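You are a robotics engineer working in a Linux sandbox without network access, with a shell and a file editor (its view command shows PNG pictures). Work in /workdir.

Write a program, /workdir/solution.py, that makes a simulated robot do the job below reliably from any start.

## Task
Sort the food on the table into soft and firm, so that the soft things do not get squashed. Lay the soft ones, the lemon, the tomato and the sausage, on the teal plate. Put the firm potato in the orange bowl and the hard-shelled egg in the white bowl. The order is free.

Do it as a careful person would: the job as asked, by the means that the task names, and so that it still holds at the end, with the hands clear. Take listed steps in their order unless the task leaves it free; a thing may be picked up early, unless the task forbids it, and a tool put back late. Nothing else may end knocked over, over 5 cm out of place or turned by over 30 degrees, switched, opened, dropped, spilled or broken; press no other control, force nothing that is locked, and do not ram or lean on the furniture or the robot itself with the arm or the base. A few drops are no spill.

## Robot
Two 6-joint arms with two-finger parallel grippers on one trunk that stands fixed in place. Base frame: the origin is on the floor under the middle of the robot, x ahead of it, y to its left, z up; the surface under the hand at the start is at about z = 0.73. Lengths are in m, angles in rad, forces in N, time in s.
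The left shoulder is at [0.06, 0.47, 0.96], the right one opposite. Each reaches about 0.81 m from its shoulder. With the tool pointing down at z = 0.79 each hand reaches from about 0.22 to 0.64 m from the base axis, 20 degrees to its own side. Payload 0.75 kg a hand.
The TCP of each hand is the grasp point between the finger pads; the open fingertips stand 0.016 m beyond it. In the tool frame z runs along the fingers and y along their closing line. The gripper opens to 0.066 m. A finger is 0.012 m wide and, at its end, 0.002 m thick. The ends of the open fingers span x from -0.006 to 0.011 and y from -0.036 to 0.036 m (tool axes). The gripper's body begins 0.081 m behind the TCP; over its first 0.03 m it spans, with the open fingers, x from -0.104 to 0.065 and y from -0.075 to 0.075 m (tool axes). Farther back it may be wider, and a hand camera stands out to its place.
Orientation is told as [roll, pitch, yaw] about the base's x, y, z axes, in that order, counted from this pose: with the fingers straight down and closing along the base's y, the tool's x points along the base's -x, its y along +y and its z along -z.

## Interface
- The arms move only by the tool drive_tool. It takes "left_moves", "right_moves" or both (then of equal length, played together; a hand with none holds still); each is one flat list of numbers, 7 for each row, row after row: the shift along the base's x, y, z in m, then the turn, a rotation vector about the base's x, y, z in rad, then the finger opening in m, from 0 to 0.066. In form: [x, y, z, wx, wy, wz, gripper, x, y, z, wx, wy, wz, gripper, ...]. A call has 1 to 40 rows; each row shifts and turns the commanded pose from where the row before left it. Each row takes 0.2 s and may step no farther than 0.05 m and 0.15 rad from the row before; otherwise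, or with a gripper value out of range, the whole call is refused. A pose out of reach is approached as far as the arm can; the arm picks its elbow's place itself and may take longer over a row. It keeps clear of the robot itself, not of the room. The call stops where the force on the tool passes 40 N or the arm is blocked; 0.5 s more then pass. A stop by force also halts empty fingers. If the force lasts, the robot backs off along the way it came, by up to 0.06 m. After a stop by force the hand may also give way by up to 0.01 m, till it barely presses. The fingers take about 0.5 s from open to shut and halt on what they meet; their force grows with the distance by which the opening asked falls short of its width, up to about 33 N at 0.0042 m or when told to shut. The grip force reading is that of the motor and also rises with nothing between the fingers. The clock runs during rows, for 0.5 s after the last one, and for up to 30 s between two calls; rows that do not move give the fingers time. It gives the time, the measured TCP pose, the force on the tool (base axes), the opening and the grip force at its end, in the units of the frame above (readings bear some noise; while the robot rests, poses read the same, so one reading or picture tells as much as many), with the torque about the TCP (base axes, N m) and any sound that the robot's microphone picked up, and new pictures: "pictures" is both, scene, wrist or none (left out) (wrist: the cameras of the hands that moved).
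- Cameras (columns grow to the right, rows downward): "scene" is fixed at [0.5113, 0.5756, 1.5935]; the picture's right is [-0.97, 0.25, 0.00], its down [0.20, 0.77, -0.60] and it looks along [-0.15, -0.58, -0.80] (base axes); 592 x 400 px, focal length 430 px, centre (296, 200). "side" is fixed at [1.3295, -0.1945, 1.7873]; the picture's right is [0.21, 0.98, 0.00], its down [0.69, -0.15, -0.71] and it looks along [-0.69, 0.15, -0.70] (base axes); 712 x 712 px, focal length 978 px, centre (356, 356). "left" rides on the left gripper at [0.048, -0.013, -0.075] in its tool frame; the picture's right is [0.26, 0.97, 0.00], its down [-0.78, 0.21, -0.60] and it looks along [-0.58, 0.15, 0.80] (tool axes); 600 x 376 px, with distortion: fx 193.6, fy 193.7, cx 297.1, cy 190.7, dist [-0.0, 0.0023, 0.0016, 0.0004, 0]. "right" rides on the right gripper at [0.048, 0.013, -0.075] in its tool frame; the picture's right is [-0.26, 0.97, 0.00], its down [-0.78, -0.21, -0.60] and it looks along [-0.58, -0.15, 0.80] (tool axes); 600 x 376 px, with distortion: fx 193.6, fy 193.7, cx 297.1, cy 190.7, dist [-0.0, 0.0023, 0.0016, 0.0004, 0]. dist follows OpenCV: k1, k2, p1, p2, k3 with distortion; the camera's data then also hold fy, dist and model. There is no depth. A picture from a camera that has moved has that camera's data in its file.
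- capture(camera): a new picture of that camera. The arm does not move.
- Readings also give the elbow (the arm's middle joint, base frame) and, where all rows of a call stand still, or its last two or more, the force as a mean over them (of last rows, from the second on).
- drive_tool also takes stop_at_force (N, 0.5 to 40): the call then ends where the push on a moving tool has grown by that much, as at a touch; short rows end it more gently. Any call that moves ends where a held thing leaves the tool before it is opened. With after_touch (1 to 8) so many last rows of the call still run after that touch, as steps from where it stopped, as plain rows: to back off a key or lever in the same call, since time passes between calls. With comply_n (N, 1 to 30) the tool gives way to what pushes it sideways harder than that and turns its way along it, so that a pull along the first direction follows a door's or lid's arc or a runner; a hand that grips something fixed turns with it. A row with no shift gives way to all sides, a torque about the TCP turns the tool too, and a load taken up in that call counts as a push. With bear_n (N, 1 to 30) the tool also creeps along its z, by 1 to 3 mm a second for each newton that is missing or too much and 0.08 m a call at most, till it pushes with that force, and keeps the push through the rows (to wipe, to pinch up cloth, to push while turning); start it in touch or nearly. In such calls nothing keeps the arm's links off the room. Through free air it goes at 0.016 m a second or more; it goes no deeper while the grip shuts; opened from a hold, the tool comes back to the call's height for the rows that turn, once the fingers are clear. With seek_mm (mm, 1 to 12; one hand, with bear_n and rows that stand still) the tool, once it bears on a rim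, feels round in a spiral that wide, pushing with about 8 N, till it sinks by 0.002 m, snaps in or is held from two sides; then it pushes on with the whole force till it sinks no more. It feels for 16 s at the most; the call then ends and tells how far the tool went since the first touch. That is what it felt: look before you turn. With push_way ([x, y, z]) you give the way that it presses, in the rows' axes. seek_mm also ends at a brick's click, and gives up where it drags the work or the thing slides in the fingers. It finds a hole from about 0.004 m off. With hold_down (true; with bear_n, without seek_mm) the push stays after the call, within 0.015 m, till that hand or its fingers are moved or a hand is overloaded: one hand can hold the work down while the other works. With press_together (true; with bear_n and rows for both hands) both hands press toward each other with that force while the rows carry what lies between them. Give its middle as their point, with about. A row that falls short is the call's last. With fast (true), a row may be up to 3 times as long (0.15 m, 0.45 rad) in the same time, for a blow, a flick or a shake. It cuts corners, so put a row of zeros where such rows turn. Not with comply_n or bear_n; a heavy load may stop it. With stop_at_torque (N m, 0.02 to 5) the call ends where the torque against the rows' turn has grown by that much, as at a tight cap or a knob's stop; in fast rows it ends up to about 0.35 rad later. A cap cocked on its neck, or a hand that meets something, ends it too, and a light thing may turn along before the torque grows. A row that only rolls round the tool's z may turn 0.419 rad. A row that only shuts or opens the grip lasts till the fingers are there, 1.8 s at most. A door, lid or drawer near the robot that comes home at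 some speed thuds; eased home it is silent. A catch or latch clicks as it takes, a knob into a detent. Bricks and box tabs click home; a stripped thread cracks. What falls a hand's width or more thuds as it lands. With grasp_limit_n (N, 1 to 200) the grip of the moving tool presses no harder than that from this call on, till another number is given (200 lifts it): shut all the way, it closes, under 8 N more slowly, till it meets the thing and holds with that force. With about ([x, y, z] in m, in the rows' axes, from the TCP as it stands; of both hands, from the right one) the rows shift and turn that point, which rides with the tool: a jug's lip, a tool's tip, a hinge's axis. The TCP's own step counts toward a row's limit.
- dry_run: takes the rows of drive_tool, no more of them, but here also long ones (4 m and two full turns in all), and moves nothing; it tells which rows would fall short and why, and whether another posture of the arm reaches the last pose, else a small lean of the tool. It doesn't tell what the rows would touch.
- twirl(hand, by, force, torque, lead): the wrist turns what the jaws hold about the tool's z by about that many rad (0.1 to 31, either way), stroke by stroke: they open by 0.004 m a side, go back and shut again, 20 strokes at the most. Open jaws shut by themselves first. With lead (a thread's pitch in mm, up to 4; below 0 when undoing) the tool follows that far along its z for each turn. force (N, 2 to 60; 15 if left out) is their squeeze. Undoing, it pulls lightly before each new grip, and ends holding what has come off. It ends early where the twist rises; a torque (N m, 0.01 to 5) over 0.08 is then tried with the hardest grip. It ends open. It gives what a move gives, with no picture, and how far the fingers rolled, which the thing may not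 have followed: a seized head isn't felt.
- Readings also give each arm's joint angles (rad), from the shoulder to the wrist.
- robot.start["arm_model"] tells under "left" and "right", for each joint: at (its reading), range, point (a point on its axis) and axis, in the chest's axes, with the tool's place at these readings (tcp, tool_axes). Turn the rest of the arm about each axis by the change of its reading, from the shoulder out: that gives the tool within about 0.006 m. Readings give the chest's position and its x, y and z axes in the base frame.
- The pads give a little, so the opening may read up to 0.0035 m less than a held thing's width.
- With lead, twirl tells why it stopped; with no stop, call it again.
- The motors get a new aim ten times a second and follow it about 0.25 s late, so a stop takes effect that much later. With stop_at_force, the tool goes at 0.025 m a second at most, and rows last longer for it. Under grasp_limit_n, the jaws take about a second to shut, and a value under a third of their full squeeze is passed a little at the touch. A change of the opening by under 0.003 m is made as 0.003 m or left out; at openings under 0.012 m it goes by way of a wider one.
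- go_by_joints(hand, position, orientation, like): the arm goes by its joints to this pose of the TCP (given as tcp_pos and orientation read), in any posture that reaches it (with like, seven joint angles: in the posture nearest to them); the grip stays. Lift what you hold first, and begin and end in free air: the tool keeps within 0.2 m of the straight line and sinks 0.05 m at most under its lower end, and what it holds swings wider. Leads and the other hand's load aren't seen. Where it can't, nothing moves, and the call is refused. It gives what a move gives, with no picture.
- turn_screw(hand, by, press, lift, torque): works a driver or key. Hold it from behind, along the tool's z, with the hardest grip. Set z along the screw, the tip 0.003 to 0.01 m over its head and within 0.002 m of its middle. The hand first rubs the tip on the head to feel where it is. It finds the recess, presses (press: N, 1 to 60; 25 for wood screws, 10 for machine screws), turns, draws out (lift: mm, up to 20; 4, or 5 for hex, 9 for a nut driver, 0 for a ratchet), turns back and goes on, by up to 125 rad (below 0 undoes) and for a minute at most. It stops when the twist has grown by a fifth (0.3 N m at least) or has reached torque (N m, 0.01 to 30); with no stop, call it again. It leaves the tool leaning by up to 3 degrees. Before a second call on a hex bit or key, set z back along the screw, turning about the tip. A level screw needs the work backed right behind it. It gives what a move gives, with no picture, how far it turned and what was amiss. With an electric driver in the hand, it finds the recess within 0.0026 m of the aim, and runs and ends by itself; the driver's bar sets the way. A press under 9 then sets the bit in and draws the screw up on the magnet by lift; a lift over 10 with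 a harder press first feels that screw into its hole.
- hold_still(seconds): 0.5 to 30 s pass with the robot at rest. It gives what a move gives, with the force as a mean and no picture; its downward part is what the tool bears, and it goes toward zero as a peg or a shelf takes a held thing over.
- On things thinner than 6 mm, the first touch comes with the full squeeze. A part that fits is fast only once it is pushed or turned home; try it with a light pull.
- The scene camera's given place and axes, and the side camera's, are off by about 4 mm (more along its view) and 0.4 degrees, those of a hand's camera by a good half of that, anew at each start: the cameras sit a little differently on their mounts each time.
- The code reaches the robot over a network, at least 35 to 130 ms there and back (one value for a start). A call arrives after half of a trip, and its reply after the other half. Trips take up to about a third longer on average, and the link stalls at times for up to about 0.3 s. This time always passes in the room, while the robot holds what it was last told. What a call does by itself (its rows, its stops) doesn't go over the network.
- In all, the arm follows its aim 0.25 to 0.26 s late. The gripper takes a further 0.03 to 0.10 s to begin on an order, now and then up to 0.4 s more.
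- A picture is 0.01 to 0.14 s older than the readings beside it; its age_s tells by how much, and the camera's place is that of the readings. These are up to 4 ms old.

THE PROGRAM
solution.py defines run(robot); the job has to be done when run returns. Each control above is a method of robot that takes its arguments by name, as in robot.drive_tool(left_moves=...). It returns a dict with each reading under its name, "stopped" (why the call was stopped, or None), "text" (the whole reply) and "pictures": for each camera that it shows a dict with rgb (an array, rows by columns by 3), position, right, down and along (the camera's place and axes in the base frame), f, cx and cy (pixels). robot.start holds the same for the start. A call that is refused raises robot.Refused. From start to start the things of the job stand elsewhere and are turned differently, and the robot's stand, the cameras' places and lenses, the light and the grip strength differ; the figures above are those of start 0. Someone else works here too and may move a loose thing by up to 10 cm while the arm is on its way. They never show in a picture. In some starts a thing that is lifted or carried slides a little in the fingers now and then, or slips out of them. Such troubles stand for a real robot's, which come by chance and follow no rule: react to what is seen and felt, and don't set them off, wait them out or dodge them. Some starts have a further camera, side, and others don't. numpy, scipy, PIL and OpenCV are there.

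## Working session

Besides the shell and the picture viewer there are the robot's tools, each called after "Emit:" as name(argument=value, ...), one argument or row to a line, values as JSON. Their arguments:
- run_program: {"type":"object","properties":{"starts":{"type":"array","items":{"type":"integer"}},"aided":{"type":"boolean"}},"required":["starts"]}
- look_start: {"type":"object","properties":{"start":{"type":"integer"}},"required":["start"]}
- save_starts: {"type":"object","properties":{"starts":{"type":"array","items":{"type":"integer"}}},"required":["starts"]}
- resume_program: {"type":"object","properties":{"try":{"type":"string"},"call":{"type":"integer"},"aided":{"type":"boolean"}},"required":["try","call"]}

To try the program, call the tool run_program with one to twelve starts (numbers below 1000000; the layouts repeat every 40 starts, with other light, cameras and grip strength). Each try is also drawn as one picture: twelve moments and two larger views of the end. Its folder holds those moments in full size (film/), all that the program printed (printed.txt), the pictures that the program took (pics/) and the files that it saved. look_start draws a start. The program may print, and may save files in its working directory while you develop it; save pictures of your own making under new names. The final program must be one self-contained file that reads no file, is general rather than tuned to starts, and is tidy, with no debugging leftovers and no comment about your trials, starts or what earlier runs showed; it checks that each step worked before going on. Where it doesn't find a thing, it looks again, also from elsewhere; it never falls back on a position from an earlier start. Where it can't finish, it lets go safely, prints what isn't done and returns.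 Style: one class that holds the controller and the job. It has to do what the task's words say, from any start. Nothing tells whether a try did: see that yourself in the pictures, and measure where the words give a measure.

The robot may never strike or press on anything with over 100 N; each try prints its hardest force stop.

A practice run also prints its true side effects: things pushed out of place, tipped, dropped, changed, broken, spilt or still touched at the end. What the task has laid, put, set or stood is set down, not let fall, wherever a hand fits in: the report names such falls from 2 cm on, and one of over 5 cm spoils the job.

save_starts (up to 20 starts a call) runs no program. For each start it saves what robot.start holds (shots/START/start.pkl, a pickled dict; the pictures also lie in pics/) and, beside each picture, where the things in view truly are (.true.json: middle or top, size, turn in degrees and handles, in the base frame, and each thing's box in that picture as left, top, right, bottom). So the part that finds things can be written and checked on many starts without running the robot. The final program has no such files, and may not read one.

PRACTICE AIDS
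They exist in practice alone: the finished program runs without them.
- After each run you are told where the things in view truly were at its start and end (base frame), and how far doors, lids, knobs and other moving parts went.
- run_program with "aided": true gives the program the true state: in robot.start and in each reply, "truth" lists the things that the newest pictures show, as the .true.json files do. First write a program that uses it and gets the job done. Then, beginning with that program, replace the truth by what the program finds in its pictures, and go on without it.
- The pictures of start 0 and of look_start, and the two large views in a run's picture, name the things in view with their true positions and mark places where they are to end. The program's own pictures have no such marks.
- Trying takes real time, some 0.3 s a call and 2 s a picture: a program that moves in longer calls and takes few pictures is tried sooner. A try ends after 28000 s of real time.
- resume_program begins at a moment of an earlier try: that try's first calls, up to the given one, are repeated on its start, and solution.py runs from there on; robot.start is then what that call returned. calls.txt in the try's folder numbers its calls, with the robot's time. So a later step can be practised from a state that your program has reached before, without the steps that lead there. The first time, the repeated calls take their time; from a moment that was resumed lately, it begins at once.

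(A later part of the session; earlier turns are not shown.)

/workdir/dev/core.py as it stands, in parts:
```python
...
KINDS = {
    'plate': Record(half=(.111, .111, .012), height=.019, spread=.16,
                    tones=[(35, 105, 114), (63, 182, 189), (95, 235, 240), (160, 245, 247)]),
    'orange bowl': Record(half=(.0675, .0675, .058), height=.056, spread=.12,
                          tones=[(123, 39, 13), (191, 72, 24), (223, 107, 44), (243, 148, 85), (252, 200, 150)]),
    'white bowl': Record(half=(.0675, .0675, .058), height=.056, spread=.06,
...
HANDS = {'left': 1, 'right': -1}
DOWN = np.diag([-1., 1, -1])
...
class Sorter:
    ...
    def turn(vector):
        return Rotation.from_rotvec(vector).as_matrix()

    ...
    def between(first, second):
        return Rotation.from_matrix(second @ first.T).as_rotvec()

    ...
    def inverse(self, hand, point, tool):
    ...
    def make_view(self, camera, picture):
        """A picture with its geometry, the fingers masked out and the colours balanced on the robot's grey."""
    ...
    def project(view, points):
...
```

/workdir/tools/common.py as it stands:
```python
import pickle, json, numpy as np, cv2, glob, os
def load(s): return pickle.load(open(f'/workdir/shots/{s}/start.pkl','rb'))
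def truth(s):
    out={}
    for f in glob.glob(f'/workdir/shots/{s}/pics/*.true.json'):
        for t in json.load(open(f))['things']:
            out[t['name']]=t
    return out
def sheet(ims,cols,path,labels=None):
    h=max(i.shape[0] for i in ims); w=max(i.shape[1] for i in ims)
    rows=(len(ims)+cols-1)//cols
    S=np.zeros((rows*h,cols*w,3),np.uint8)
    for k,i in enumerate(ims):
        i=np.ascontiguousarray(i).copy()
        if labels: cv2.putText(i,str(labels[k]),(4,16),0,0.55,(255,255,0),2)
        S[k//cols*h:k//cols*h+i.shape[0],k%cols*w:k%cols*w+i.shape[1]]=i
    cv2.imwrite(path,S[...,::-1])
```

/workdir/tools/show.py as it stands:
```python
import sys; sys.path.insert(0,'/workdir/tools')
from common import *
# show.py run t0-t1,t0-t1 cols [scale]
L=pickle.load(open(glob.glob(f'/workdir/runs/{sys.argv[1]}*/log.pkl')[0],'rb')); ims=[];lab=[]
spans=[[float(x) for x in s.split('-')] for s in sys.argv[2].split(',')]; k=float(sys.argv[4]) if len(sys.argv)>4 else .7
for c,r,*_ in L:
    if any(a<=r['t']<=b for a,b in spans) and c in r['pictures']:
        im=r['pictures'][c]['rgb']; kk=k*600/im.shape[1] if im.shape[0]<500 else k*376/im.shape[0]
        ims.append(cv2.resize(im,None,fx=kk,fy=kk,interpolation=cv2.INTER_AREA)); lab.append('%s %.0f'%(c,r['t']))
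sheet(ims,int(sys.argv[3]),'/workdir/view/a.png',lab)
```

Emit:
run_program(
  starts=[0,1],
)

```text
start 0: the program ran to its end; ended at 308 s after 213 calls; force stops 0; side effects: none; picture: runs/017_start0/film.png
truly, at the start (base frame, m): lemon middle [0.318, 0.046, 0.758]; teal melamine plate middle [0.617, 0.123, 0.74], turned -102.0 degrees; tomato middle [0.375, -0.079, 0.756]; sausage middle [0.408, 0.198, 0.742]; potato middle [0.348, -0.199, 0.756], turned 14.0 degrees; orange melamine bowl middle [0.612, -0.132, 0.758], turned -1.0 degrees; egg middle [0.303, -0.247, 0.75], turned -104.0 degrees; white melamine bowl middle [0.538, -0.28, 0.758], turned 180.0 degrees; cream checker middle [0.448, -0.41, 0.746], turned -168.0 degrees; cream checker middle [0.408, -0.45, 0.746], turned -118.0 degrees; cream checker middle [0.488, -0.45, 0.746], turned -171.0 degrees; cream checker middle [0.408, -0.53, 0.746], turned -119.0 degrees; red checker middle [0.648, -0.45, 0.746], turned -135.0 degrees; red checker middle [0.608, -0.49, 0.746], turned -108.0 degrees; red checker middle [0.688, -0.41, 0.746], turned -107.0 degrees; cream checker middle [0.448, -0.57, 0.746], turned -177.0 degrees
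truly, at the end (base frame, m): lemon middle [0.672, 0.163, 0.762]; teal melamine plate middle [0.622, 0.128, 0.74], turned -100.0 degrees; tomato middle [0.611, 0.078, 0.76]; sausage middle [0.577, 0.162, 0.746]; potato middle [0.617, -0.131, 0.76], turned 38.0 degrees; orange melamine bowl middle [0.613, -0.132, 0.758], turned -2.0 degrees; egg middle [0.538, -0.285, 0.754], turned -132.0 degrees; white melamine bowl middle [0.538, -0.28, 0.758], turned 180.0 degrees; cream checker middle [0.408, -0.45, 0.746], turned -118.0 degrees; cream checker middle [0.448, -0.41, 0.746], turned -168.0 degrees

start 1: the program ran to its end; ended at 299 s after 199 calls; force stops 0; side effects: none; picture: runs/017_start1/film.png
truly, at the start (base frame, m): lemon middle [0.419, 0.062, 0.758]; teal melamine plate middle [0.621, 0.2, 0.74], turned 1.0 degrees; tomato middle [0.3, 0.041, 0.756]; sausage middle [0.418, 0.223, 0.742]; potato middle [0.333, -0.067, 0.756], turned -78.0 degrees; orange melamine bowl middle [0.615, -0.042, 0.758], turned -51.0 degrees; egg middle [0.306, -0.33, 0.749], turned 44.0 degrees; white melamine bowl middle [0.583, -0.23, 0.758], turned -180.0 degrees; cream checker middle [0.493, -0.36, 0.746], turned -168.0 degrees; cream checker middle [0.453, -0.4, 0.746], turned -118.0 degrees; cream checker middle [0.533, -0.4, 0.746], turned -171.0 degrees; cream checker middle [0.453, -0.48, 0.746], turned -119.0 degrees
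truly, at the end (base frame, m): lemon middle [0.663, 0.239, 0.762]; teal melamine plate middle [0.621, 0.2, 0.74], turned 1.0 degrees; tomato middle [0.621, 0.158, 0.76]; sausage middle [0.578, 0.227, 0.746]; potato middle [0.62, -0.039, 0.761], turned -142.0 degrees; orange melamine bowl middle [0.615, -0.044, 0.758], turned -50.0 degrees; egg middle [0.586, -0.229, 0.753], turned 96.0 degrees; white melamine bowl middle [0.583, -0.23, 0.758], turned -180.0 degrees; cream checker middle [0.453, -0.4, 0.746], turned -118.0 degrees
```

```bash
cd /workdir; ls runs | tail -3; grep -v survey runs/017_start0/notes.txt
```

```text
016_start7
017_start0
017_start1
14   sees white bowl score 0.91 agree 1.00 moved [-4.8  4.5  0.5]
14   sees orange bowl score 0.45 agree 1.00 moved [-11.2   5.4   0. ]
16   sight white bowl score 0.91 agree 1.00 skew [0.3 1.3 0. ] size 1.001 [ -9.4   2.6 152.8]
18   sight white bowl score 0.85 agree 1.00 skew [1.1 0.5 0.1] size 1.001 [-11.6  -4.7  90.9]
18 visit white bowl [ 537.  -280.   786.7] skew [-1.1  0.5 -0.1]
22   sees egg score 0.55 agree 0.91 moved [-3.1  6.2  0.1]
22   sees potato score 0.76 agree 0.98 moved [-9.9  3.1  0.1]
22 take egg right tilt 0 room 19.2 back 6.0
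24   sight egg score 0.52 agree 0.92 skew [-0.  0.  0.] size 1.004 [  3.2  -4.  132.6]
27   sight egg score 0.55 agree 0.91 skew [ 0.3  0.1 -0. ] size 1.007 [ 0.7 -1.7 85.5]
29   sight egg score 0.52 agree 0.92 skew [ 0.4  0.  -0. ] size 1.007 [-1.7  0.6 53.4]
31   sight egg score 0.60 agree 0.91 skew [ 0.4 -0.1  0. ] size 1.007 [-0.  -0.4 36.7]
33 down egg [-1.5  0.4 -0.2] [1.2, 2.9, 6.1]
35 shut egg 52.3 6.8
36 seat egg [-1.9  0.   4.4] [-3.  -1.5  3.9] agree 0.87
36 carry egg bottom 77
42 seat egg [-1.9  0.   4.4] [-2.6 -2.   5.3] agree 0.87
42   sees white bowl score 0.82 agree 1.00 moved [ 0.4  0.4 -0.5]
42 release egg [ 535.6 -280.6  765.4] tilt 0 lift 4.7 room 32.6
42 carry egg bottom 77
49 at [-0.5  0.4  1.4] 52.3 [-16.6, -7.3, 3.8]
57 confirm egg score 0.84 [ 2.3 -7.2 -3. ]
67   sees orange bowl score 0.67 agree 1.00 moved [1.3 1.  0.4]
67   sees white bowl score 0.73 agree 1.00 moved [1.5 2.  0. ]
70   sight orange bowl score 0.67 agree 0.99 skew [-0.  -0.7 -0. ] size 1.000 [ -9.8  -2.6 159.6]
73   sight orange bowl score 0.65 agree 0.99 skew [ 0.1 -0.2  0.1] size 1.000 [-9.9 -1.3 89.3]
73 visit orange bowl [ 613.2 -133.5  785.9] skew [-1.2  0.2 -0.2]
77   sees potato score 0.75 agree 0.88 moved [-6.   4.4  0.1]
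77   sees tomato score 0.68 agree 0.98 moved [-10.6   1.9   0. ]
77 take potato right tilt 0 room 37.0 back 8.0
80   sight potato score 0.71 agree 0.88 skew [-0.   0.4 -0. ] size 1.013 [ -1.   -1.4 129.2]
83   sight potato score 0.76 agree 0.86 skew [0.1 0.7 0. ] size 1.015 [-1.5  4.3 82.5]
86   sight potato score 0.73 agree 0.86 skew [0.2 0.5 0.1] size 1.016 [-1.1 -0.2 54.1]
90   sight potato score 0.67 agree 0.85 skew [0.3 0.4 0.1] size 1.016 [ 0.9  0.4 34.2]
93 down potato [-2.3  0.1 -1.2] [-7.2, -7.5, 1.7]
94 shut potato 63.6 15.3
95 seat potato [-2. -0.  7.] [-2.  -0.5  5.5] agree 0.89
95 carry potato bottom 77
104 seat potato [-2. -0.  7.] [-2.6 -0.1  5.4] agree 0.93
104   sees orange bowl score 0.62 agree 1.00 moved [ 1.3 -2.7  0.2]
104 release potato [ 608.8 -136.2  776.5] tilt 23 lift 10.2 room 28.0
104 carry potato bottom 77
111 at [0.8 0.2 0.1] 63.6 [-19.0, -12.1, 5.3]
117 confirm potato score 0.41 [ 15.1   5.6 -10.1]
128   sees plate score 0.69 agree 0.99 moved [-5.1  0.3  0.8]
132   sight plate score 0.68 agree 0.99 skew [-0.6  1.5  0.1] size 1.001 [-52.9   0.7 158.9]
134   sight plate score 0.40 agree 1.00 skew [-1.1  1.4 -0.7] size 1.001 [-50.4   1.3  91. ]
134 visit plate [617.  124.1 750.1] skew [0.7 1.4 1.1]
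141   sees sausage score 0.77 agree 0.95 moved [-1.5 -1.1  0.1]
141 take sausage left tilt 0 room 53.6 back 7.9
144   sight sausage score 0.63 agree 0.96 skew [ 0.  -0.1  0. ] size 1.011 [ -1.2   2.8 129.5]
147   sight sausage score 0.79 agree 0.96 skew [-0.3  0.2 -0. ] size 1.013 [ 1.9  3.  83.8]
151   sight sausage score 0.79 agree 0.96 skew [-0.4  0.4 -0. ] size 1.015 [ 3.  -1.4 56.9]
154   sight sausage score 0.84 agree 0.96 skew [-0.5  0.4 -0. ] size 1.016 [-0.1 -0.1 34.5]
157 down sausage [-0.1  3.3 -2.3] [-10.1, 8.6, 3.3]
159 shut sausage 18.9 1.4
160 seat sausage [0.6 0.  6.1] [ 2.5 -1.3  4.4] agree 0.97
160 carry sausage bottom 61
173   sees plate score 0.57 agree 1.00 moved [-0.2 -0.  -1. ]
173 release sausage [572.4 158.2 761.2] tilt 11 lift 7.9 room 100.0
173 carry sausage bottom 61
178 at [ 0.4 -0.6 -0.5] 18.700000000000003 [-13.6, 8.5, 4.6]
185 confirm sausage score 0.67 [ 1.5  1.5 -8.6]
197   sees plate score 0.53 agree 0.99 moved [-4.8  1.9  0.8]
197   sees sausage score 0.69 agree 0.97 moved [-3.1  1.6  0.1]
200   sight plate score 0.49 agree 1.00 skew [ 0.2  0.2 -0. ] size 1.001 [-52.3   0.9 160.9]
203   sight plate score 0.27 agree 1.00 skew [-0.1  0.1 -0.5] size 1.001 [-54.3   2.8  90.1]
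203 visit plate [617.7 125.2 750.2] skew [0.6 1.4 1.6]
208   sees tomato score 0.62 agree 0.96 moved [-8.7  3.9  0.2]
208   not lemon score 0.00
208 take tomato left tilt 18 room 55.1 back 24.0
210   sight tomato score 0.62 agree 0.97 skew [ 0.2  1.2 -0. ] size 1.018 [ -2.    1.2 127.6]
212   sight tomato score 0.67 agree 0.95 skew [-0.3  0.7 -0. ] size 1.023 [ 1.6 -0.1 86.6]
214   sight tomato score 0.72 agree 0.96 skew [-0.1  0.2 -0.1] size 1.026 [-1.5 -2.2 55.6]
218   sight tomato score 0.73 agree 0.90 skew [ 0.2  0.2 -0. ] size 1.025 [ 1.4 -0.6 35.2]
219 down tomato [ 0.4 -0.   0.4] [-10.8, 19.6, 5.3]
220 shut tomato 60.6 4.4
221 seat tomato [ 1.3 -0.  24.1] [ 2.3 -1.6 22. ] agree 0.94
221 carry tomato bottom 37
229 seat tomato [ 1.3 -0.  24.1] [ 1.2 -0.8 21.5] agree 0.88
229   sees plate score 0.52 agree 1.00 moved [ 5.1 -2.1 -0.9]
229 release tomato [597.3  87.9 788.6] tilt 30 lift 5.3 room 34.5
229 carry tomato bottom 41
235 at [-1.2  0.1 -0.3] 60.6 [-1.9, -0.1, 4.4]
242 confirm tomato score 0.62 [ 1.9 -3.2 -5.4]
252   sees plate score 0.34 agree 1.00 moved [-3.6  3.   0.9]
252   sees tomato score 0.64 agree 0.94 moved [1.4 0.8 0.2]
252   sees sausage score 0.68 agree 0.97 moved [-0.3  5.8  0.1]
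255   sight plate score 0.38 agree 1.00 skew [-0.1  0.2  0. ] size 1.001 [-53.9   0.8 158.5]
257   sight plate score 0.16 agree 0.97 skew [-0.2  0.  -0.3] size 1.001 [-53.7   4.   90.2]
257 visit plate [623.1 131.9 750.1] skew [0.7 1.5 1.9]
264   sees lemon score 0.65 agree 0.95 moved [-6.9  1.8 -0. ]
264 take lemon left tilt 0 room 100.0 back 3.0
266   sight lemon score 0.66 agree 0.95 skew [ 0.  -0.2  0. ] size 0.997 [  0.5  -2.5 130.3]
269   sight lemon score 0.68 agree 0.95 skew [-1.4  0.5  0. ] size 0.997 [ 0.3  7.7 84.7]
272   sight lemon score 0.72 agree 0.95 skew [-1.2  0.4  0.1] size 0.998 [ 0.3 -0.9 54.9]
276   sight lemon score 0.74 agree 0.95 skew [-1.1  0.4  0.1] size 0.998 [ 0.5 -1.1 35.6]
279 down lemon [-1.9  2.7 -3.8] [-9.6, 16.5, 4.1]
280 shut lemon 54.6 5.2
281 seat lemon [-0.9  0.  -0.8] [-1.2 -1.4 -1.3] agree 0.93
281 carry lemon bottom 53
293 seat lemon [-0.9  0.  -0.8] [-3.1 -0.2 -1.3] agree 0.92
293   sees plate score 0.63 agree 0.94 moved [ 2.9  1.4 -1. ]
293 release lemon [654.1 165.2 768.4] tilt 30 lift 7.2 room 15.1
293 carry lemon bottom 41
298 at [-1.7 -0.  -1.7] 54.6 [1.7, -1.4, 5.1]
305 confirm lemon score 0.58 [18.1 -1.8 -7.8]
```

View /workdir/runs/017_start0/film.png

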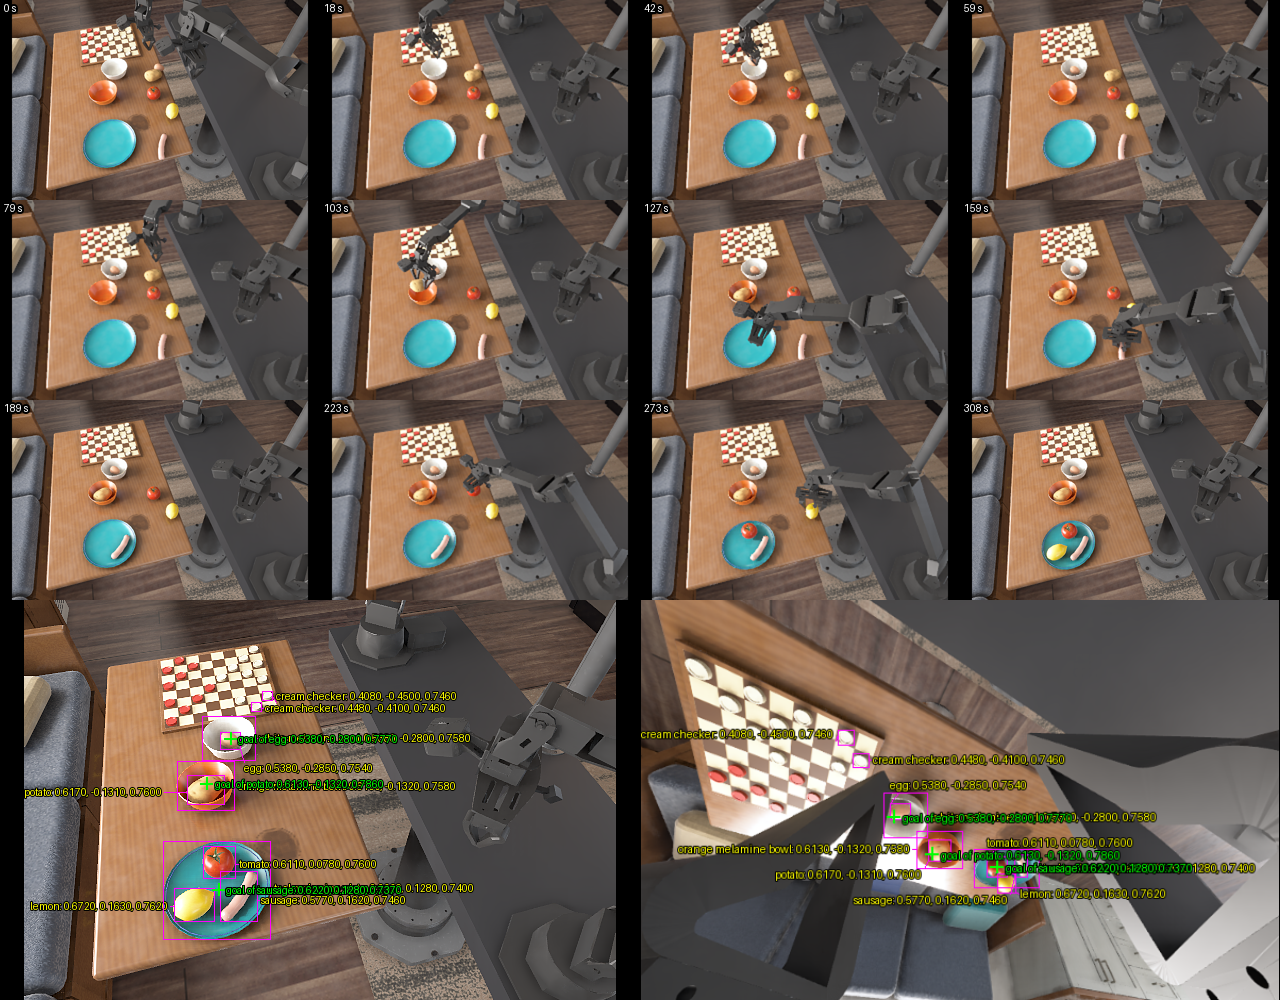

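```bash
cd /workdir; tail -8 runs/017_start0/notes.txt; tail -8 runs/017_start1/notes.txt; awk '$1>228 && $1<243' runs/017_start0/moves.txt; awk '$1>171 && $1<186' runs/017_start0/moves.txt; python3 tools/show.py 017_start0 56-58,116-118,159-161,172-174,184-186,220-222,228-230,241-243,251-253,280-282,292-294,304-306 3 .8
```

```text
308 survey plate [624.7 127.3 749. ] score 0.36
308 survey orange bowl [ 616.  -133.3  786. ] score 0.57
308 survey white bowl [ 540.  -283.2  786. ] score 0.72
308 survey tomato [615.9  76.  763.1] score 0.57
308 survey lemon [674.  162.  764.3] score 0.63
308 survey potato [ 624.  -133.8  761. ] score 0.41
308 survey sausage [580.  160.  747.3] score 0.58
308 survey egg [ 541.8 -291.7  755.1] score 0.58
298 survey plate [628.  197.9 749. ] score 0.35
298 survey orange bowl [620. -44. 786.] score 0.61
298 survey white bowl [ 588. -232.  786.] score 0.75
298 survey tomato [626.1 156.  762.5] score 0.53
298 survey lemon [666.8 238.8 763.9] score 0.53
298 survey potato [624. -42. 761.] score 0.53
298 survey sausage [582.4 226.4 747.2] score 0.61
298 survey egg [ 588.  -229.5  755. ] score 0.63
228.3 left 2 [598.6  87.4 818.6] [ -0.9 -31.1 -36.5] [-23.9, 16.4, 1.3] 60.6 4.1  []
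229.1 left 1 [599.2  86.8 819.3] [ -1.  -31.1 -36.5] [-21.9, 14.9, 0.9] 60.6 3.8  []
230.7 left 2 [595.3  89.9 811.7] [ -0.9 -30.3 -36. ] [26.9, -17.5, -7.2] 60.6 4.1  []
231.7 left 2 [598.2  87.1 821.1] [ -0.8 -31.6 -36.4] [-0.1, 1.2, -10.3] 60.6 3.8  []
233.0 left 4 [597.   87.3 808.2] [ -0.5 -31.7 -37.2] [-0.2, -0.8, 4.7] 60.6 3.5  []
234.8 left 6 [598.5  87.8 788.9] [ -0.4 -31.9 -36.8] [-1.9, -0.1, 4.4] 60.6 4.4  []
236.5 left 2 [598.2  88.1 788.7] [ -0.3 -31.8 -36.9] [-3.1, 2.3, 0.7] 65.7 0.0  []
238.4 left 7 [581.2  99.7 819.5] [ -0.7 -31.6 -36.8] [21.6, -15.6, -5.8] 65.7 0.0  []
240.0 left 5 [560.  115.4 871.3] [ -0.8 -31.8 -36.5] [18.0, -12.9, -5.3] 65.7 0.0  []
240.9 left 2 [559.7 115.8 871.2] [ -0.8 -31.7 -36.5] [16.8, -13.6, -5.3] 65.7 0.1  []
241.7 left 1 [559.6 115.9 871.3] [ -0.8 -31.7 -36.5] [16.2, -12.6, -5.9] 65.7 0.1  []
171.2 left 2 [571.4 158.3 801.2] [-11.4  -2.3  43.4] [20.2, -13.4, -3.5] 18.7 1.3  []
172.2 left 2 [572.2 158.4 807.1] [-12.1  -2.5  43. ] [25.8, -16.9, -5.3] 18.7 1.5  []
172.9 left 1 [572.2 158.5 807.3] [-12.1  -2.5  43. ] [25.3, -16.6, -5.6] 18.7 1.5  []
174.5 left 2 [572.  158.4 808.9] [-12.3  -2.7  42.6] [23.0, -15.5, -6.3] 18.7 1.0  []
176.4 left 6 [572.5 158.9 777.6] [-12.9  -2.6  43. ] [4.3, -3.8, 4.0] 18.7 0.9  []
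178.2 left 6 [572.  158.8 761.7] [-12.9  -2.6  43. ] [-13.6, 8.5, 4.6] 18.7 0.8  []
179.3 left 2 [573.8 157.7 761.8] [-13.4  -2.8  43.1] [0.2, -0.6, 5.2] 34.7 0.1  []
181.1 left 6 [564.1 162.7 796.1] [-12.8  -2.6  43. ] [22.4, -11.8, -7.7] 34.7 0.1  []
183.0 left 7 [551.9 170.3 870.7] [-12.5  -2.7  42.9] [20.0, -12.6, -4.0] 34.7 0.1  []
184.2 left 2 [551.  170.4 870.9] [-12.3  -2.4  43. ] [13.3, -8.1, -4.0] 65.7 0.0  []
184.9 left 1 [551.  170.5 871.1] [-12.3  -2.4  43. ] [13.8, -7.9, -5.5] 65.7 0.1  []
```

View /workdir/view/a.png

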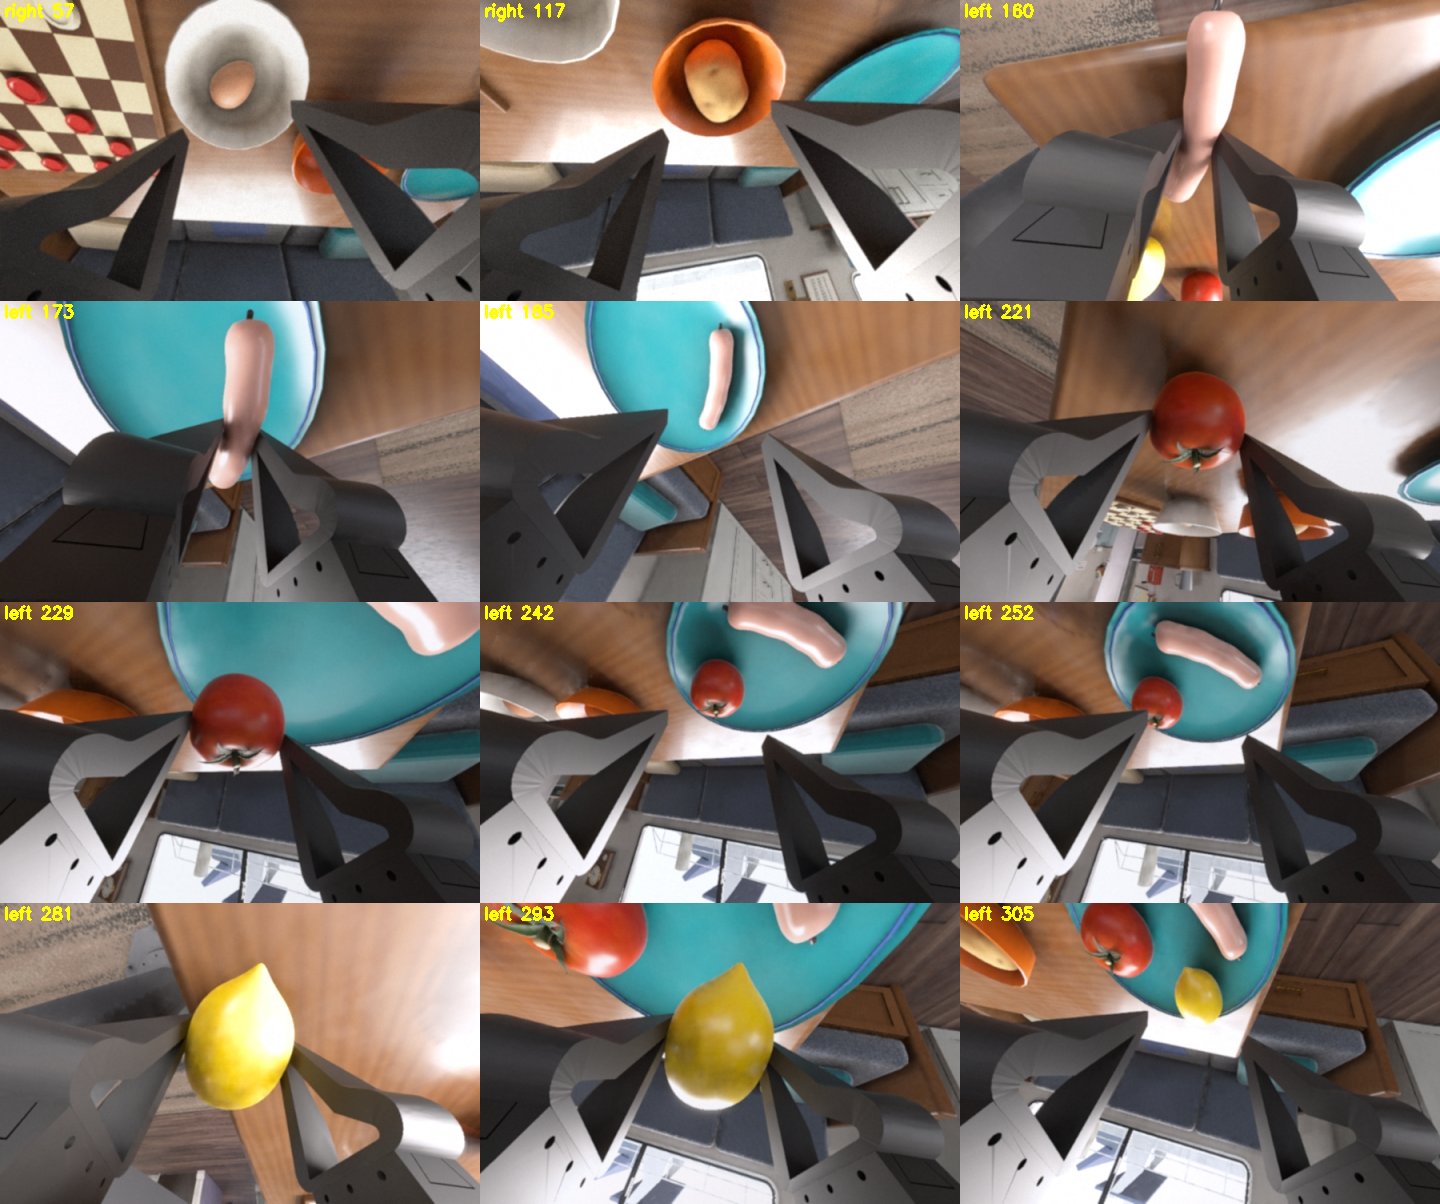

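```bash
cd /workdir; grep "survey plate" runs/017_start0/notes.txt; grep -E "shut|visit|release|confirm|STUCK|SETBACK|RETRY" runs/017_start1/notes.txt; cat > tools/zoom.py <<'E'
import sys; sys.path.insert(0,'/workdir/tools')
from mkset import *
# zoom.py name run:t,t,t ...
name=sys.argv[1]; ims=[];lab=[]
for a in sys.argv[2:]:
    run,ts=a.split(':'); L=pickle.load(open(glob.glob(f'/workdir/runs/{run}*/log.pkl')[0],'rb')); X=Sorter(Record(start=load(0)))
    for t in ts.split(','):
        i=min((i for i in range(len(L)) if L[i][0] in HANDS),key=lambda i:abs(L[i][1]['t']-float(t))); c,r,sk,mo,th=L[i]
        X.now=r; X.skew[c]=sk; X.mount[c]=mo; v=X.make_view(c,r['pictures'][c]); T=L[min(i+1,len(L)-1)][4][name]
        px=X.project(v,T.centre); s=v.focal[0]/((T.centre-v.eye)@v.axes[2])*KINDS[name].half[0]*2.8
        ims.append(cv2.resize(cv2.getRectSubPix(r['pictures'][c]['rgb'],(int(s),int(s)),tuple(px.tolist())),(380,380),interpolation=cv2.INTER_CUBIC)); lab.append(f'{run} {r["t"]:.0f}')
sheet(ims,4,'/workdir/view/a.png',lab)
E
python3 tools/zoom.py sausage 017_start0:147,185,203,257 017_start1:145,182,200,252
```

```text
6 survey plate [620.1 122.  749. ] score 0.75
60 survey plate [620.1 121.9 749. ] score 0.75
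120 survey plate [620.1 122.  749. ] score 0.75
189 survey plate [620.2 121.9 749. ] score 0.63
245 survey plate [624.3 127.7 749. ] score 0.49
308 survey plate [624.7 127.3 749. ] score 0.36
21 visit white bowl [ 581.4 -230.7  786.2] skew [-2.  -0.4 -0.4]
40 shut egg 41.6 6.6
49 release egg [ 578.2 -232.2  764.4] tilt 5 lift 4.1 room 60.2
64 confirm egg score 0.81 [ 1.1  0.1 -2.3]
81 visit orange bowl [615.8 -45.6 785.3] skew [ 0.3  0.  -1.1]
102 shut potato 63.5 18.0
111 release potato [611.6 -48.7 779.5] tilt 39 lift 14.7 room 15.6
124 confirm potato score 0.34 [  5.8  -0.8 -13.3]
142 visit plate [625.  213.4 748.8] skew [ 3.6 -1.6  0.8]
162 shut sausage 20.5 0.9
169 release sausage [579.8 233.6 759. ] tilt 3 lift 4.9 room 87.7
181 confirm sausage score 0.65 [ 1.  -4.1 -3. ]
197 visit plate [625.7 212.3 749.2] skew [ 3.8 -1.5  0.6]
216 shut tomato 62.1 3.9
224 release tomato [605.5 173.3 791.5] tilt 19 lift 6.2 room 17.3
235 confirm tomato score 0.62 [10.   1.2 -5.8]
252 visit plate [626.2 211.7 749.4] skew [ 3.9 -1.9  0.5]
272 shut lemon 55.7 2.7
281 release lemon [658.9 245.4 770.4] tilt 22 lift 4.8 room 12.3
294 confirm lemon score 0.64 [ 7.8  5.5 -8.3]
```

View /workdir/view/a.png

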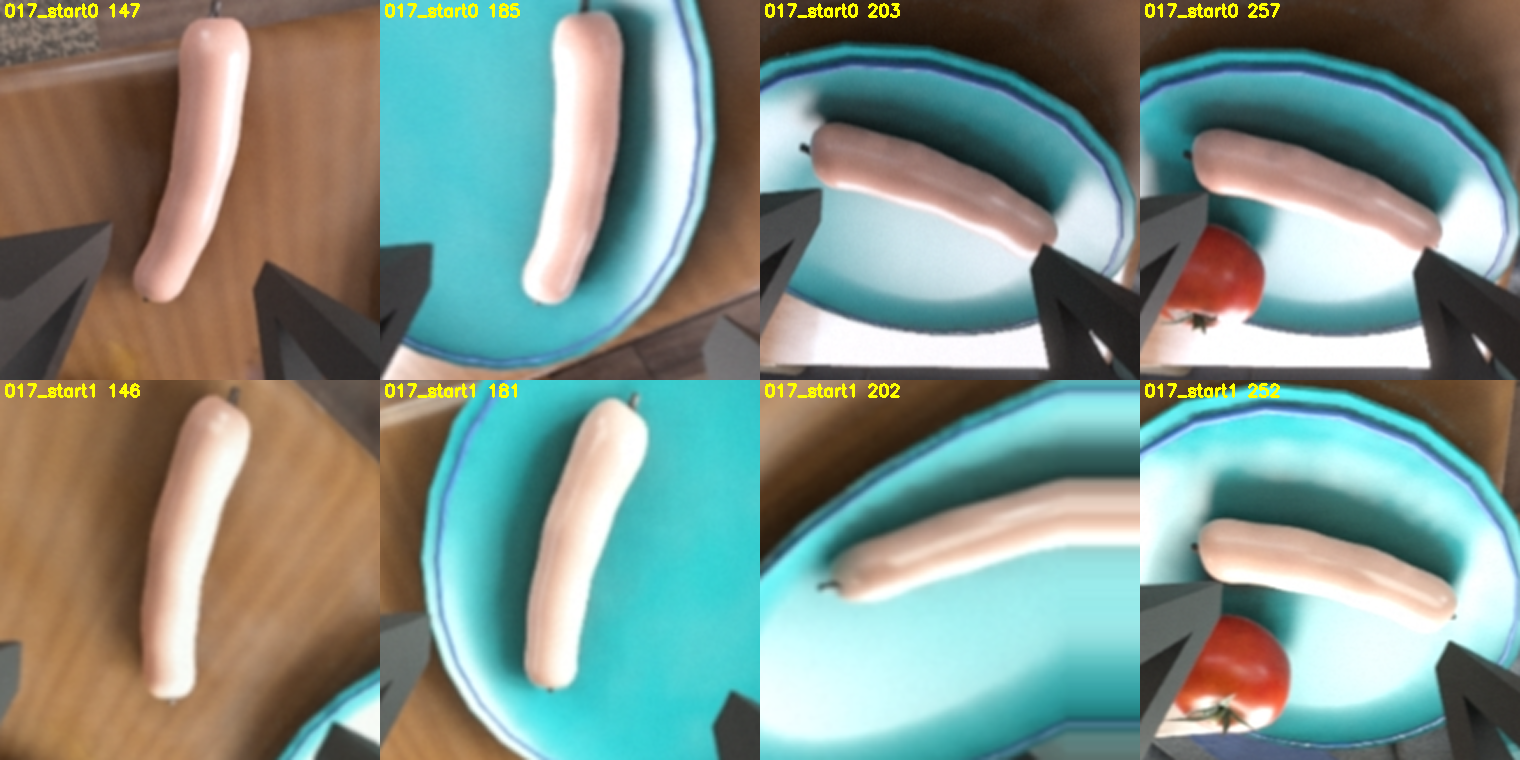

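```bash
cd /workdir; awk '$1>218 && $1<230' runs/017_start0/moves.txt; awk '$2>156 && $2<161 || $2>218 && $2<222' runs/017_start0/calls.txt; cp solution.py /tmp/sol_keep.py; cat > solution.py <<'E'
def run(robot):
    for force in (3, 6, 10, 20, 200):
        r = robot.drive_tool(left_moves=[0] * 7 * 5, grasp_limit_n=force, pictures='wrist')
        print(force, r['left_gripper_width'], r['left_grip_force'])
    r = robot.drive_tool(left_moves=[0, 0, 0, 0, 0, 0, .066] * 3)
    r = robot.drive_tool(left_moves=[0, 0, .01, 0, 0, 0, .066] * 6, pictures='wrist')
E
```

```text
218.8 left 3 [369.8 -74.  781.6] [ -0.6 -20.2 -61.4] [-10.8, 19.6, 5.3] 65.7 0.1  []
220.0 left 2 [370.3 -74.7 781.6] [ -0.5 -20.3 -61.4] [-10.0, 19.0, 4.2] 60.6 4.4  []
220.7 left 1 [370.3 -74.9 781.7] [ -0.5 -20.4 -61.4] [-9.7, 17.3, 4.2] 60.6 4.6  []
222.8 left 5 [369.6 -73.1 811. ] [ -0.5 -19.7 -61. ] [0.0, 0.3, -10.4] 60.6 4.4  []
223.8 left 2 [369.3 -75.  821.2] [ -0.7 -20.3 -61.4] [-0.6, 0.9, -10.1] 60.6 4.0  []
227.4 left 15 [591.6  88.5 818.2] [ -0.5 -30.6 -36.8] [-21.1, 15.6, 1.3] 60.6 4.6  []
228.3 left 2 [598.6  87.4 818.6] [ -0.9 -31.1 -36.5] [-23.9, 16.4, 1.3] 60.6 4.1  []
229.1 left 1 [599.2  86.8 819.3] [ -1.  -31.1 -36.5] [-21.9, 14.9, 0.9] 60.6 3.8  []
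109 156.1 s drive_tool
110 157.0 s drive_tool
111 159.4 s drive_tool
112 160.1 s drive_tool
151 218.8 s drive_tool
152 220.0 s drive_tool
153 220.7 s drive_tool
```

Emit:
resume_program(
  try="017_start0",
  call=112,
)

```text
start 0: the program ran to its end; ended at 172 s after 7 calls; force stops 0; side effects: none; picture: runs/018_start0/film.png
truly, at the start (base frame, m): lemon middle [0.318, 0.046, 0.758]; teal melamine plate middle [0.617, 0.123, 0.74], turned -102.0 degrees; tomato middle [0.375, -0.079, 0.756]; sausage middle [0.408, 0.198, 0.742]; potato middle [0.348, -0.199, 0.756], turned 14.0 degrees; orange melamine bowl middle [0.612, -0.132, 0.758], turned -1.0 degrees; egg middle [0.303, -0.247, 0.75], turned -104.0 degrees; white melamine bowl middle [0.538, -0.28, 0.758], turned 180.0 degrees; cream checker middle [0.448, -0.41, 0.746], turned -168.0 degrees; cream checker middle [0.408, -0.45, 0.746], turned -118.0 degrees; cream checker middle [0.488, -0.45, 0.746], turned -171.0 degrees; cream checker middle [0.408, -0.53, 0.746], turned -119.0 degrees; red checker middle [0.648, -0.45, 0.746], turned -135.0 degrees; red checker middle [0.608, -0.49, 0.746], turned -108.0 degrees; red checker middle [0.688, -0.41, 0.746], turned -107.0 degrees; cream checker middle [0.448, -0.57, 0.746], turned -177.0 degrees
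truly, at the end (base frame, m): lemon middle [0.318, 0.046, 0.758]; teal melamine plate middle [0.617, 0.123, 0.74], turned -102.0 degrees; tomato middle [0.375, -0.079, 0.756]; sausage middle [0.405, 0.199, 0.742]; potato middle [0.617, -0.131, 0.76], turned 38.0 degrees; orange melamine bowl middle [0.613, -0.132, 0.758], turned -2.0 degrees; egg middle [0.538, -0.285, 0.754], turned -132.0 degrees; white melamine bowl middle [0.538, -0.28, 0.758], turned 180.0 degrees; cream checker middle [0.408, -0.45, 0.746], turned -118.0 degrees; cream checker middle [0.448, -0.41, 0.746], turned -168.0 degrees
3 0.014 4.0
6 0.0116 5.0
10 0.0097 8.5
20 0.0053 19.6
200 0.0017 33.3
```

```bash
cd /workdir; python3 - <<'E'
import sys; sys.path.insert(0,'tools')
from mkset import *
np.set_printoptions(precision=3,suppress=True,linewidth=200)
L=pickle.load(open('runs/017_start0/log.pkl','rb'))
X=Sorter(Record(start=load(0))); h='left'
X.now=[l for l in L if l[0]==h and l[1]['t']<221][-1][1]
R=lambda o:Rotation.from_euler('xyz',np.radians(o)).as_matrix()@DOWN
a,b=np.array([.3693,-.075,.8212]),np.array([.5986,.0874,.8186]); Ra,Rb=R([-.7,-20.3,-61.4]),R([-.9,-31.1,-36.5])
for t in np.linspace(0,1,11): print(round(t,1),X.inverse(h,a+(b-a)*t,X.turn(X.between(Ra,Rb)*t)@Ra))
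E
```

```text
0.0 [ 1.048  0.898  0.983  0.026  0.907 -0.038]
0.1 [ 1.004  0.876  1.032  0.023  0.862 -0.04 ]
0.2 [ 0.96   0.861  1.068  0.022  0.822 -0.042]
0.3 [ 0.915  0.851  1.093  0.022  0.788 -0.044]
0.4 [ 0.87   0.847  1.108  0.024  0.758 -0.048]
0.5 [ 0.825  0.847  1.113  0.026  0.733 -0.051]
0.6 [ 0.78   0.853  1.109  0.029  0.713 -0.055]
0.7 [ 0.736  0.864  1.095  0.034  0.697 -0.058]
0.8 [ 0.693  0.879  1.072  0.038  0.686 -0.061]
0.9 [ 0.65   0.9    1.038  0.043  0.681 -0.063]
1.0 [ 0.609  0.927  0.993  0.048  0.68  -0.063]
```

Emit:
resume_program(
  try="017_start0",
  call=153,
)

```text
start 0: the program ran to its end; ended at 232 s after 7 calls; force stops 0; side effects: none; picture: runs/019_start0/film.png
truly, at the start (base frame, m): lemon middle [0.318, 0.046, 0.758]; teal melamine plate middle [0.617, 0.123, 0.74], turned -102.0 degrees; tomato middle [0.375, -0.079, 0.756]; sausage middle [0.408, 0.198, 0.742]; potato middle [0.348, -0.199, 0.756], turned 14.0 degrees; orange melamine bowl middle [0.612, -0.132, 0.758], turned -1.0 degrees; egg middle [0.303, -0.247, 0.75], turned -104.0 degrees; white melamine bowl middle [0.538, -0.28, 0.758], turned 180.0 degrees; cream checker middle [0.448, -0.41, 0.746], turned -168.0 degrees; cream checker middle [0.408, -0.45, 0.746], turned -118.0 degrees; cream checker middle [0.488, -0.45, 0.746], turned -171.0 degrees; cream checker middle [0.408, -0.53, 0.746], turned -119.0 degrees; red checker middle [0.648, -0.45, 0.746], turned -135.0 degrees; red checker middle [0.608, -0.49, 0.746], turned -108.0 degrees; red checker middle [0.688, -0.41, 0.746], turned -107.0 degrees; cream checker middle [0.448, -0.57, 0.746], turned -177.0 degrees
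truly, at the end (base frame, m): lemon middle [0.318, 0.046, 0.758]; teal melamine plate middle [0.617, 0.123, 0.74], turned -102.0 degrees; tomato middle [0.376, -0.08, 0.756]; sausage middle [0.573, 0.157, 0.746]; potato middle [0.617, -0.131, 0.76], turned 38.0 degrees; orange melamine bowl middle [0.613, -0.132, 0.758], turned -2.0 degrees; egg middle [0.538, -0.285, 0.754], turned -132.0 degrees; white melamine bowl middle [0.538, -0.28, 0.758], turned 180.0 degrees; cream checker middle [0.448, -0.41, 0.746], turned -168.0 degrees; cream checker middle [0.408, -0.45, 0.746], turned -118.0 degrees; cream checker middle [0.488, -0.45, 0.746], turned -171.0 degrees
3 0.0606 4.3
6 0.0606 4.3
10 0.0585 8.3
20 0.0543 17.4
200 0.0489 30.7
```

```bash
cd /workdir; ls runs/018_start0/pics | tail -14; python3 - <<'E'
import sys; sys.path.insert(0,'tools')
from common import *
ims=[]
for r in('018','019'):
    f=sorted(glob.glob(f'runs/{r}_start0/pics/*left.png'))[-6:]
    ims+=[cv2.resize(cv2.imread(x)[:260,170:430,::-1],None,fx=1.0,fy=1.0) for x in f]
sheet(ims,6,'view/a.png')
E
```

```text
137_left.json
137_left.png
138_left.json
138_left.png
139_left.json
139_left.png
140_left.json
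140_left.png
141_left.json
141_left.png
142_left.json
142_left.png
145_left.json
145_left.png
```

View /workdir/view/a.png

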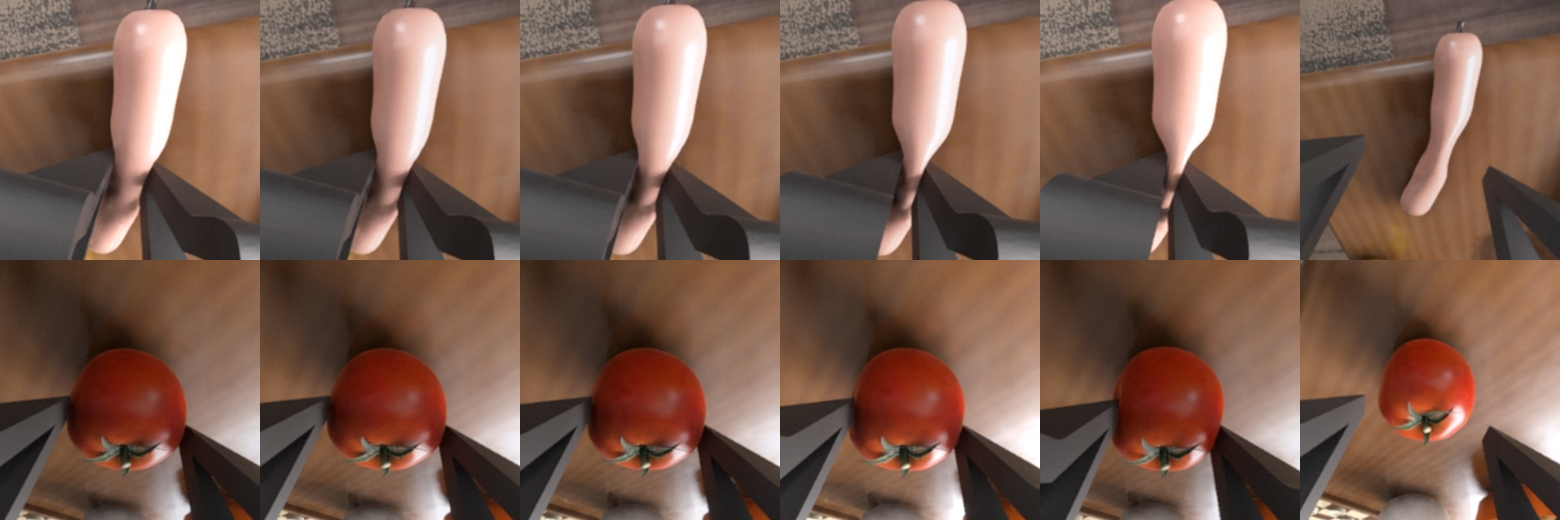

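```bash
cd /workdir; cat > solution.py <<'E'
def run(robot):
    def go(o, n=2, dz=0, **k):
        r = robot.drive_tool(left_moves=[0, 0, dz, 0, 0, 0, o] * n, **k)
        return round(r['left_gripper_width'] * 1000, 1), r['left_grip_force'], r['stopped']
    for first in (.0225, .0215, .0205, .0195):
        print(first, go(first, grasp_limit_n=1), go(first), go(0, grasp_limit_n=1), go(0, 5), go(.04))
    print('direct', go(0, grasp_limit_n=1), go(0, 5), go(.04))
    print('lift', go(.0215, grasp_limit_n=1), go(.0215, 6, .008, pictures='wrist'), go(.0215, 20, pictures='wrist'), go(.0215, 6, -.008), go(.04))
    print('empty', go(.04, 6, .01, pictures='wrist'), go(.0215), go(0), go(0), go(.066))
E
```

```text
(no output)
```

Emit:
resume_program(
  try="017_start0",
  call=110,
)

```text
start 0: the program ran to its end; ended at 211 s after 33 calls; force stops 0; side effects: none; picture: runs/020_start0/film.png
truly, at the start (base frame, m): lemon middle [0.318, 0.046, 0.758]; teal melamine plate middle [0.617, 0.123, 0.74], turned -102.0 degrees; tomato middle [0.375, -0.079, 0.756]; sausage middle [0.408, 0.198, 0.742]; potato middle [0.348, -0.199, 0.756], turned 14.0 degrees; orange melamine bowl middle [0.612, -0.132, 0.758], turned -1.0 degrees; egg middle [0.303, -0.247, 0.75], turned -104.0 degrees; white melamine bowl middle [0.538, -0.28, 0.758], turned 180.0 degrees; cream checker middle [0.448, -0.41, 0.746], turned -168.0 degrees; cream checker middle [0.408, -0.45, 0.746], turned -118.0 degrees; cream checker middle [0.488, -0.45, 0.746], turned -171.0 degrees; cream checker middle [0.408, -0.53, 0.746], turned -119.0 degrees; red checker middle [0.648, -0.45, 0.746], turned -135.0 degrees; red checker middle [0.608, -0.49, 0.746], turned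 -108.0 degrees; red checker middle [0.688, -0.41, 0.746], turned -107.0 degrees; cream checker middle [0.448, -0.57, 0.746], turned -177.0 degrees
truly, at the end (base frame, m): lemon middle [0.318, 0.046, 0.758]; teal melamine plate middle [0.617, 0.123, 0.74], turned -102.0 degrees; tomato middle [0.375, -0.079, 0.756]; sausage middle [0.407, 0.197, 0.742]; potato middle [0.617, -0.131, 0.76], turned 38.0 degrees; orange melamine bowl middle [0.613, -0.132, 0.758], turned -2.0 degrees; egg middle [0.538, -0.285, 0.754], turned -132.0 degrees; white melamine bowl middle [0.538, -0.28, 0.758], turned 180.0 degrees; cream checker middle [0.408, -0.45, 0.746], turned -118.0 degrees; cream checker middle [0.448, -0.41, 0.746], turned -168.0 degrees
0.0225 (21.3, 0.2, None) (21.3, 0.4, None) (16.6, 2.5, None) (16.6, 2.4, None) (39.6, 0.0, None)
0.0215 (20.8, 0.5, None) (20.8, 0.5, None) (17.3, 1.6, None) (17.3, 1.8, None) (40.3, 0.1, None)
0.0205 (18.7, 1.0, None) (18.9, 1.7, None) (18.9, 0.4, None) (18.9, 1.0, None) (39.9, 0.1, None)
0.0195 (18.5, 1.9, None) (18.5, 1.4, None) (18.5, 0.8, None) (18.5, 0.8, None) (40.4, 0.0, None)
direct (18.9, 1.2, None) (18.9, 0.6, None) (39.8, 0.1, None)
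lift (21.1, 0.9, None) (21.1, 0.5, None) (21.1, 0.2, None) (21.1, 0.8, None) (40.0, 0.0, None)
empty (40.0, 0.1, None) (21.1, 0.0, None) (0.0, 5.4, None) (0.0, 6.0, None) (66.0, 0.1, None)
```

```bash
cd /workdir; ls runs | tail -4; ls -la /tmp/sol_keep.py dev; python3 - <<'E'
import sys; sys.path.insert(0,'tools')
from common import *
f=sorted(glob.glob('runs/020_start0/pics/*left.png'))[-4:]; print(f)
sheet([cv2.imread(x)[:,120:480,::-1] for x in f],4,'view/a.png',['shut before','lifted','lifted +4s','released'])
E
```

```text
017_start1
018_start0
019_start0
020_start0
-rw-r--r-- 1 agent agent 55766 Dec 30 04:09 /tmp/sol_keep.py

dev:
total 124
drwxr-xr-x 2 agent agent  4096 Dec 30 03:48 .
drwxr-xr-x 9 agent agent  4096 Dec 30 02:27 ..
-rw-r--r-- 1 agent agent  1812 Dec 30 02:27 aided_tail.py
-rw-r--r-- 1 agent agent 54749 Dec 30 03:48 core.py
-rw-r--r-- 1 agent agent 40360 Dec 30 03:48 core_old.py
-rw-r--r-- 1 agent agent  1089 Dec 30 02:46 dev_base.py
-rw-r--r-- 1 agent agent  1017 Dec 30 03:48 dev_tail.py
-rw-r--r-- 1 agent agent  2139 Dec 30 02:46 exp1.py
-rw-r--r-- 1 agent agent  2697 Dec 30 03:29 exp2.py
['runs/020_start0/pics/163_left.png', 'runs/020_start0/pics/164_left.png', 'runs/020_start0/pics/168_left.png']
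```

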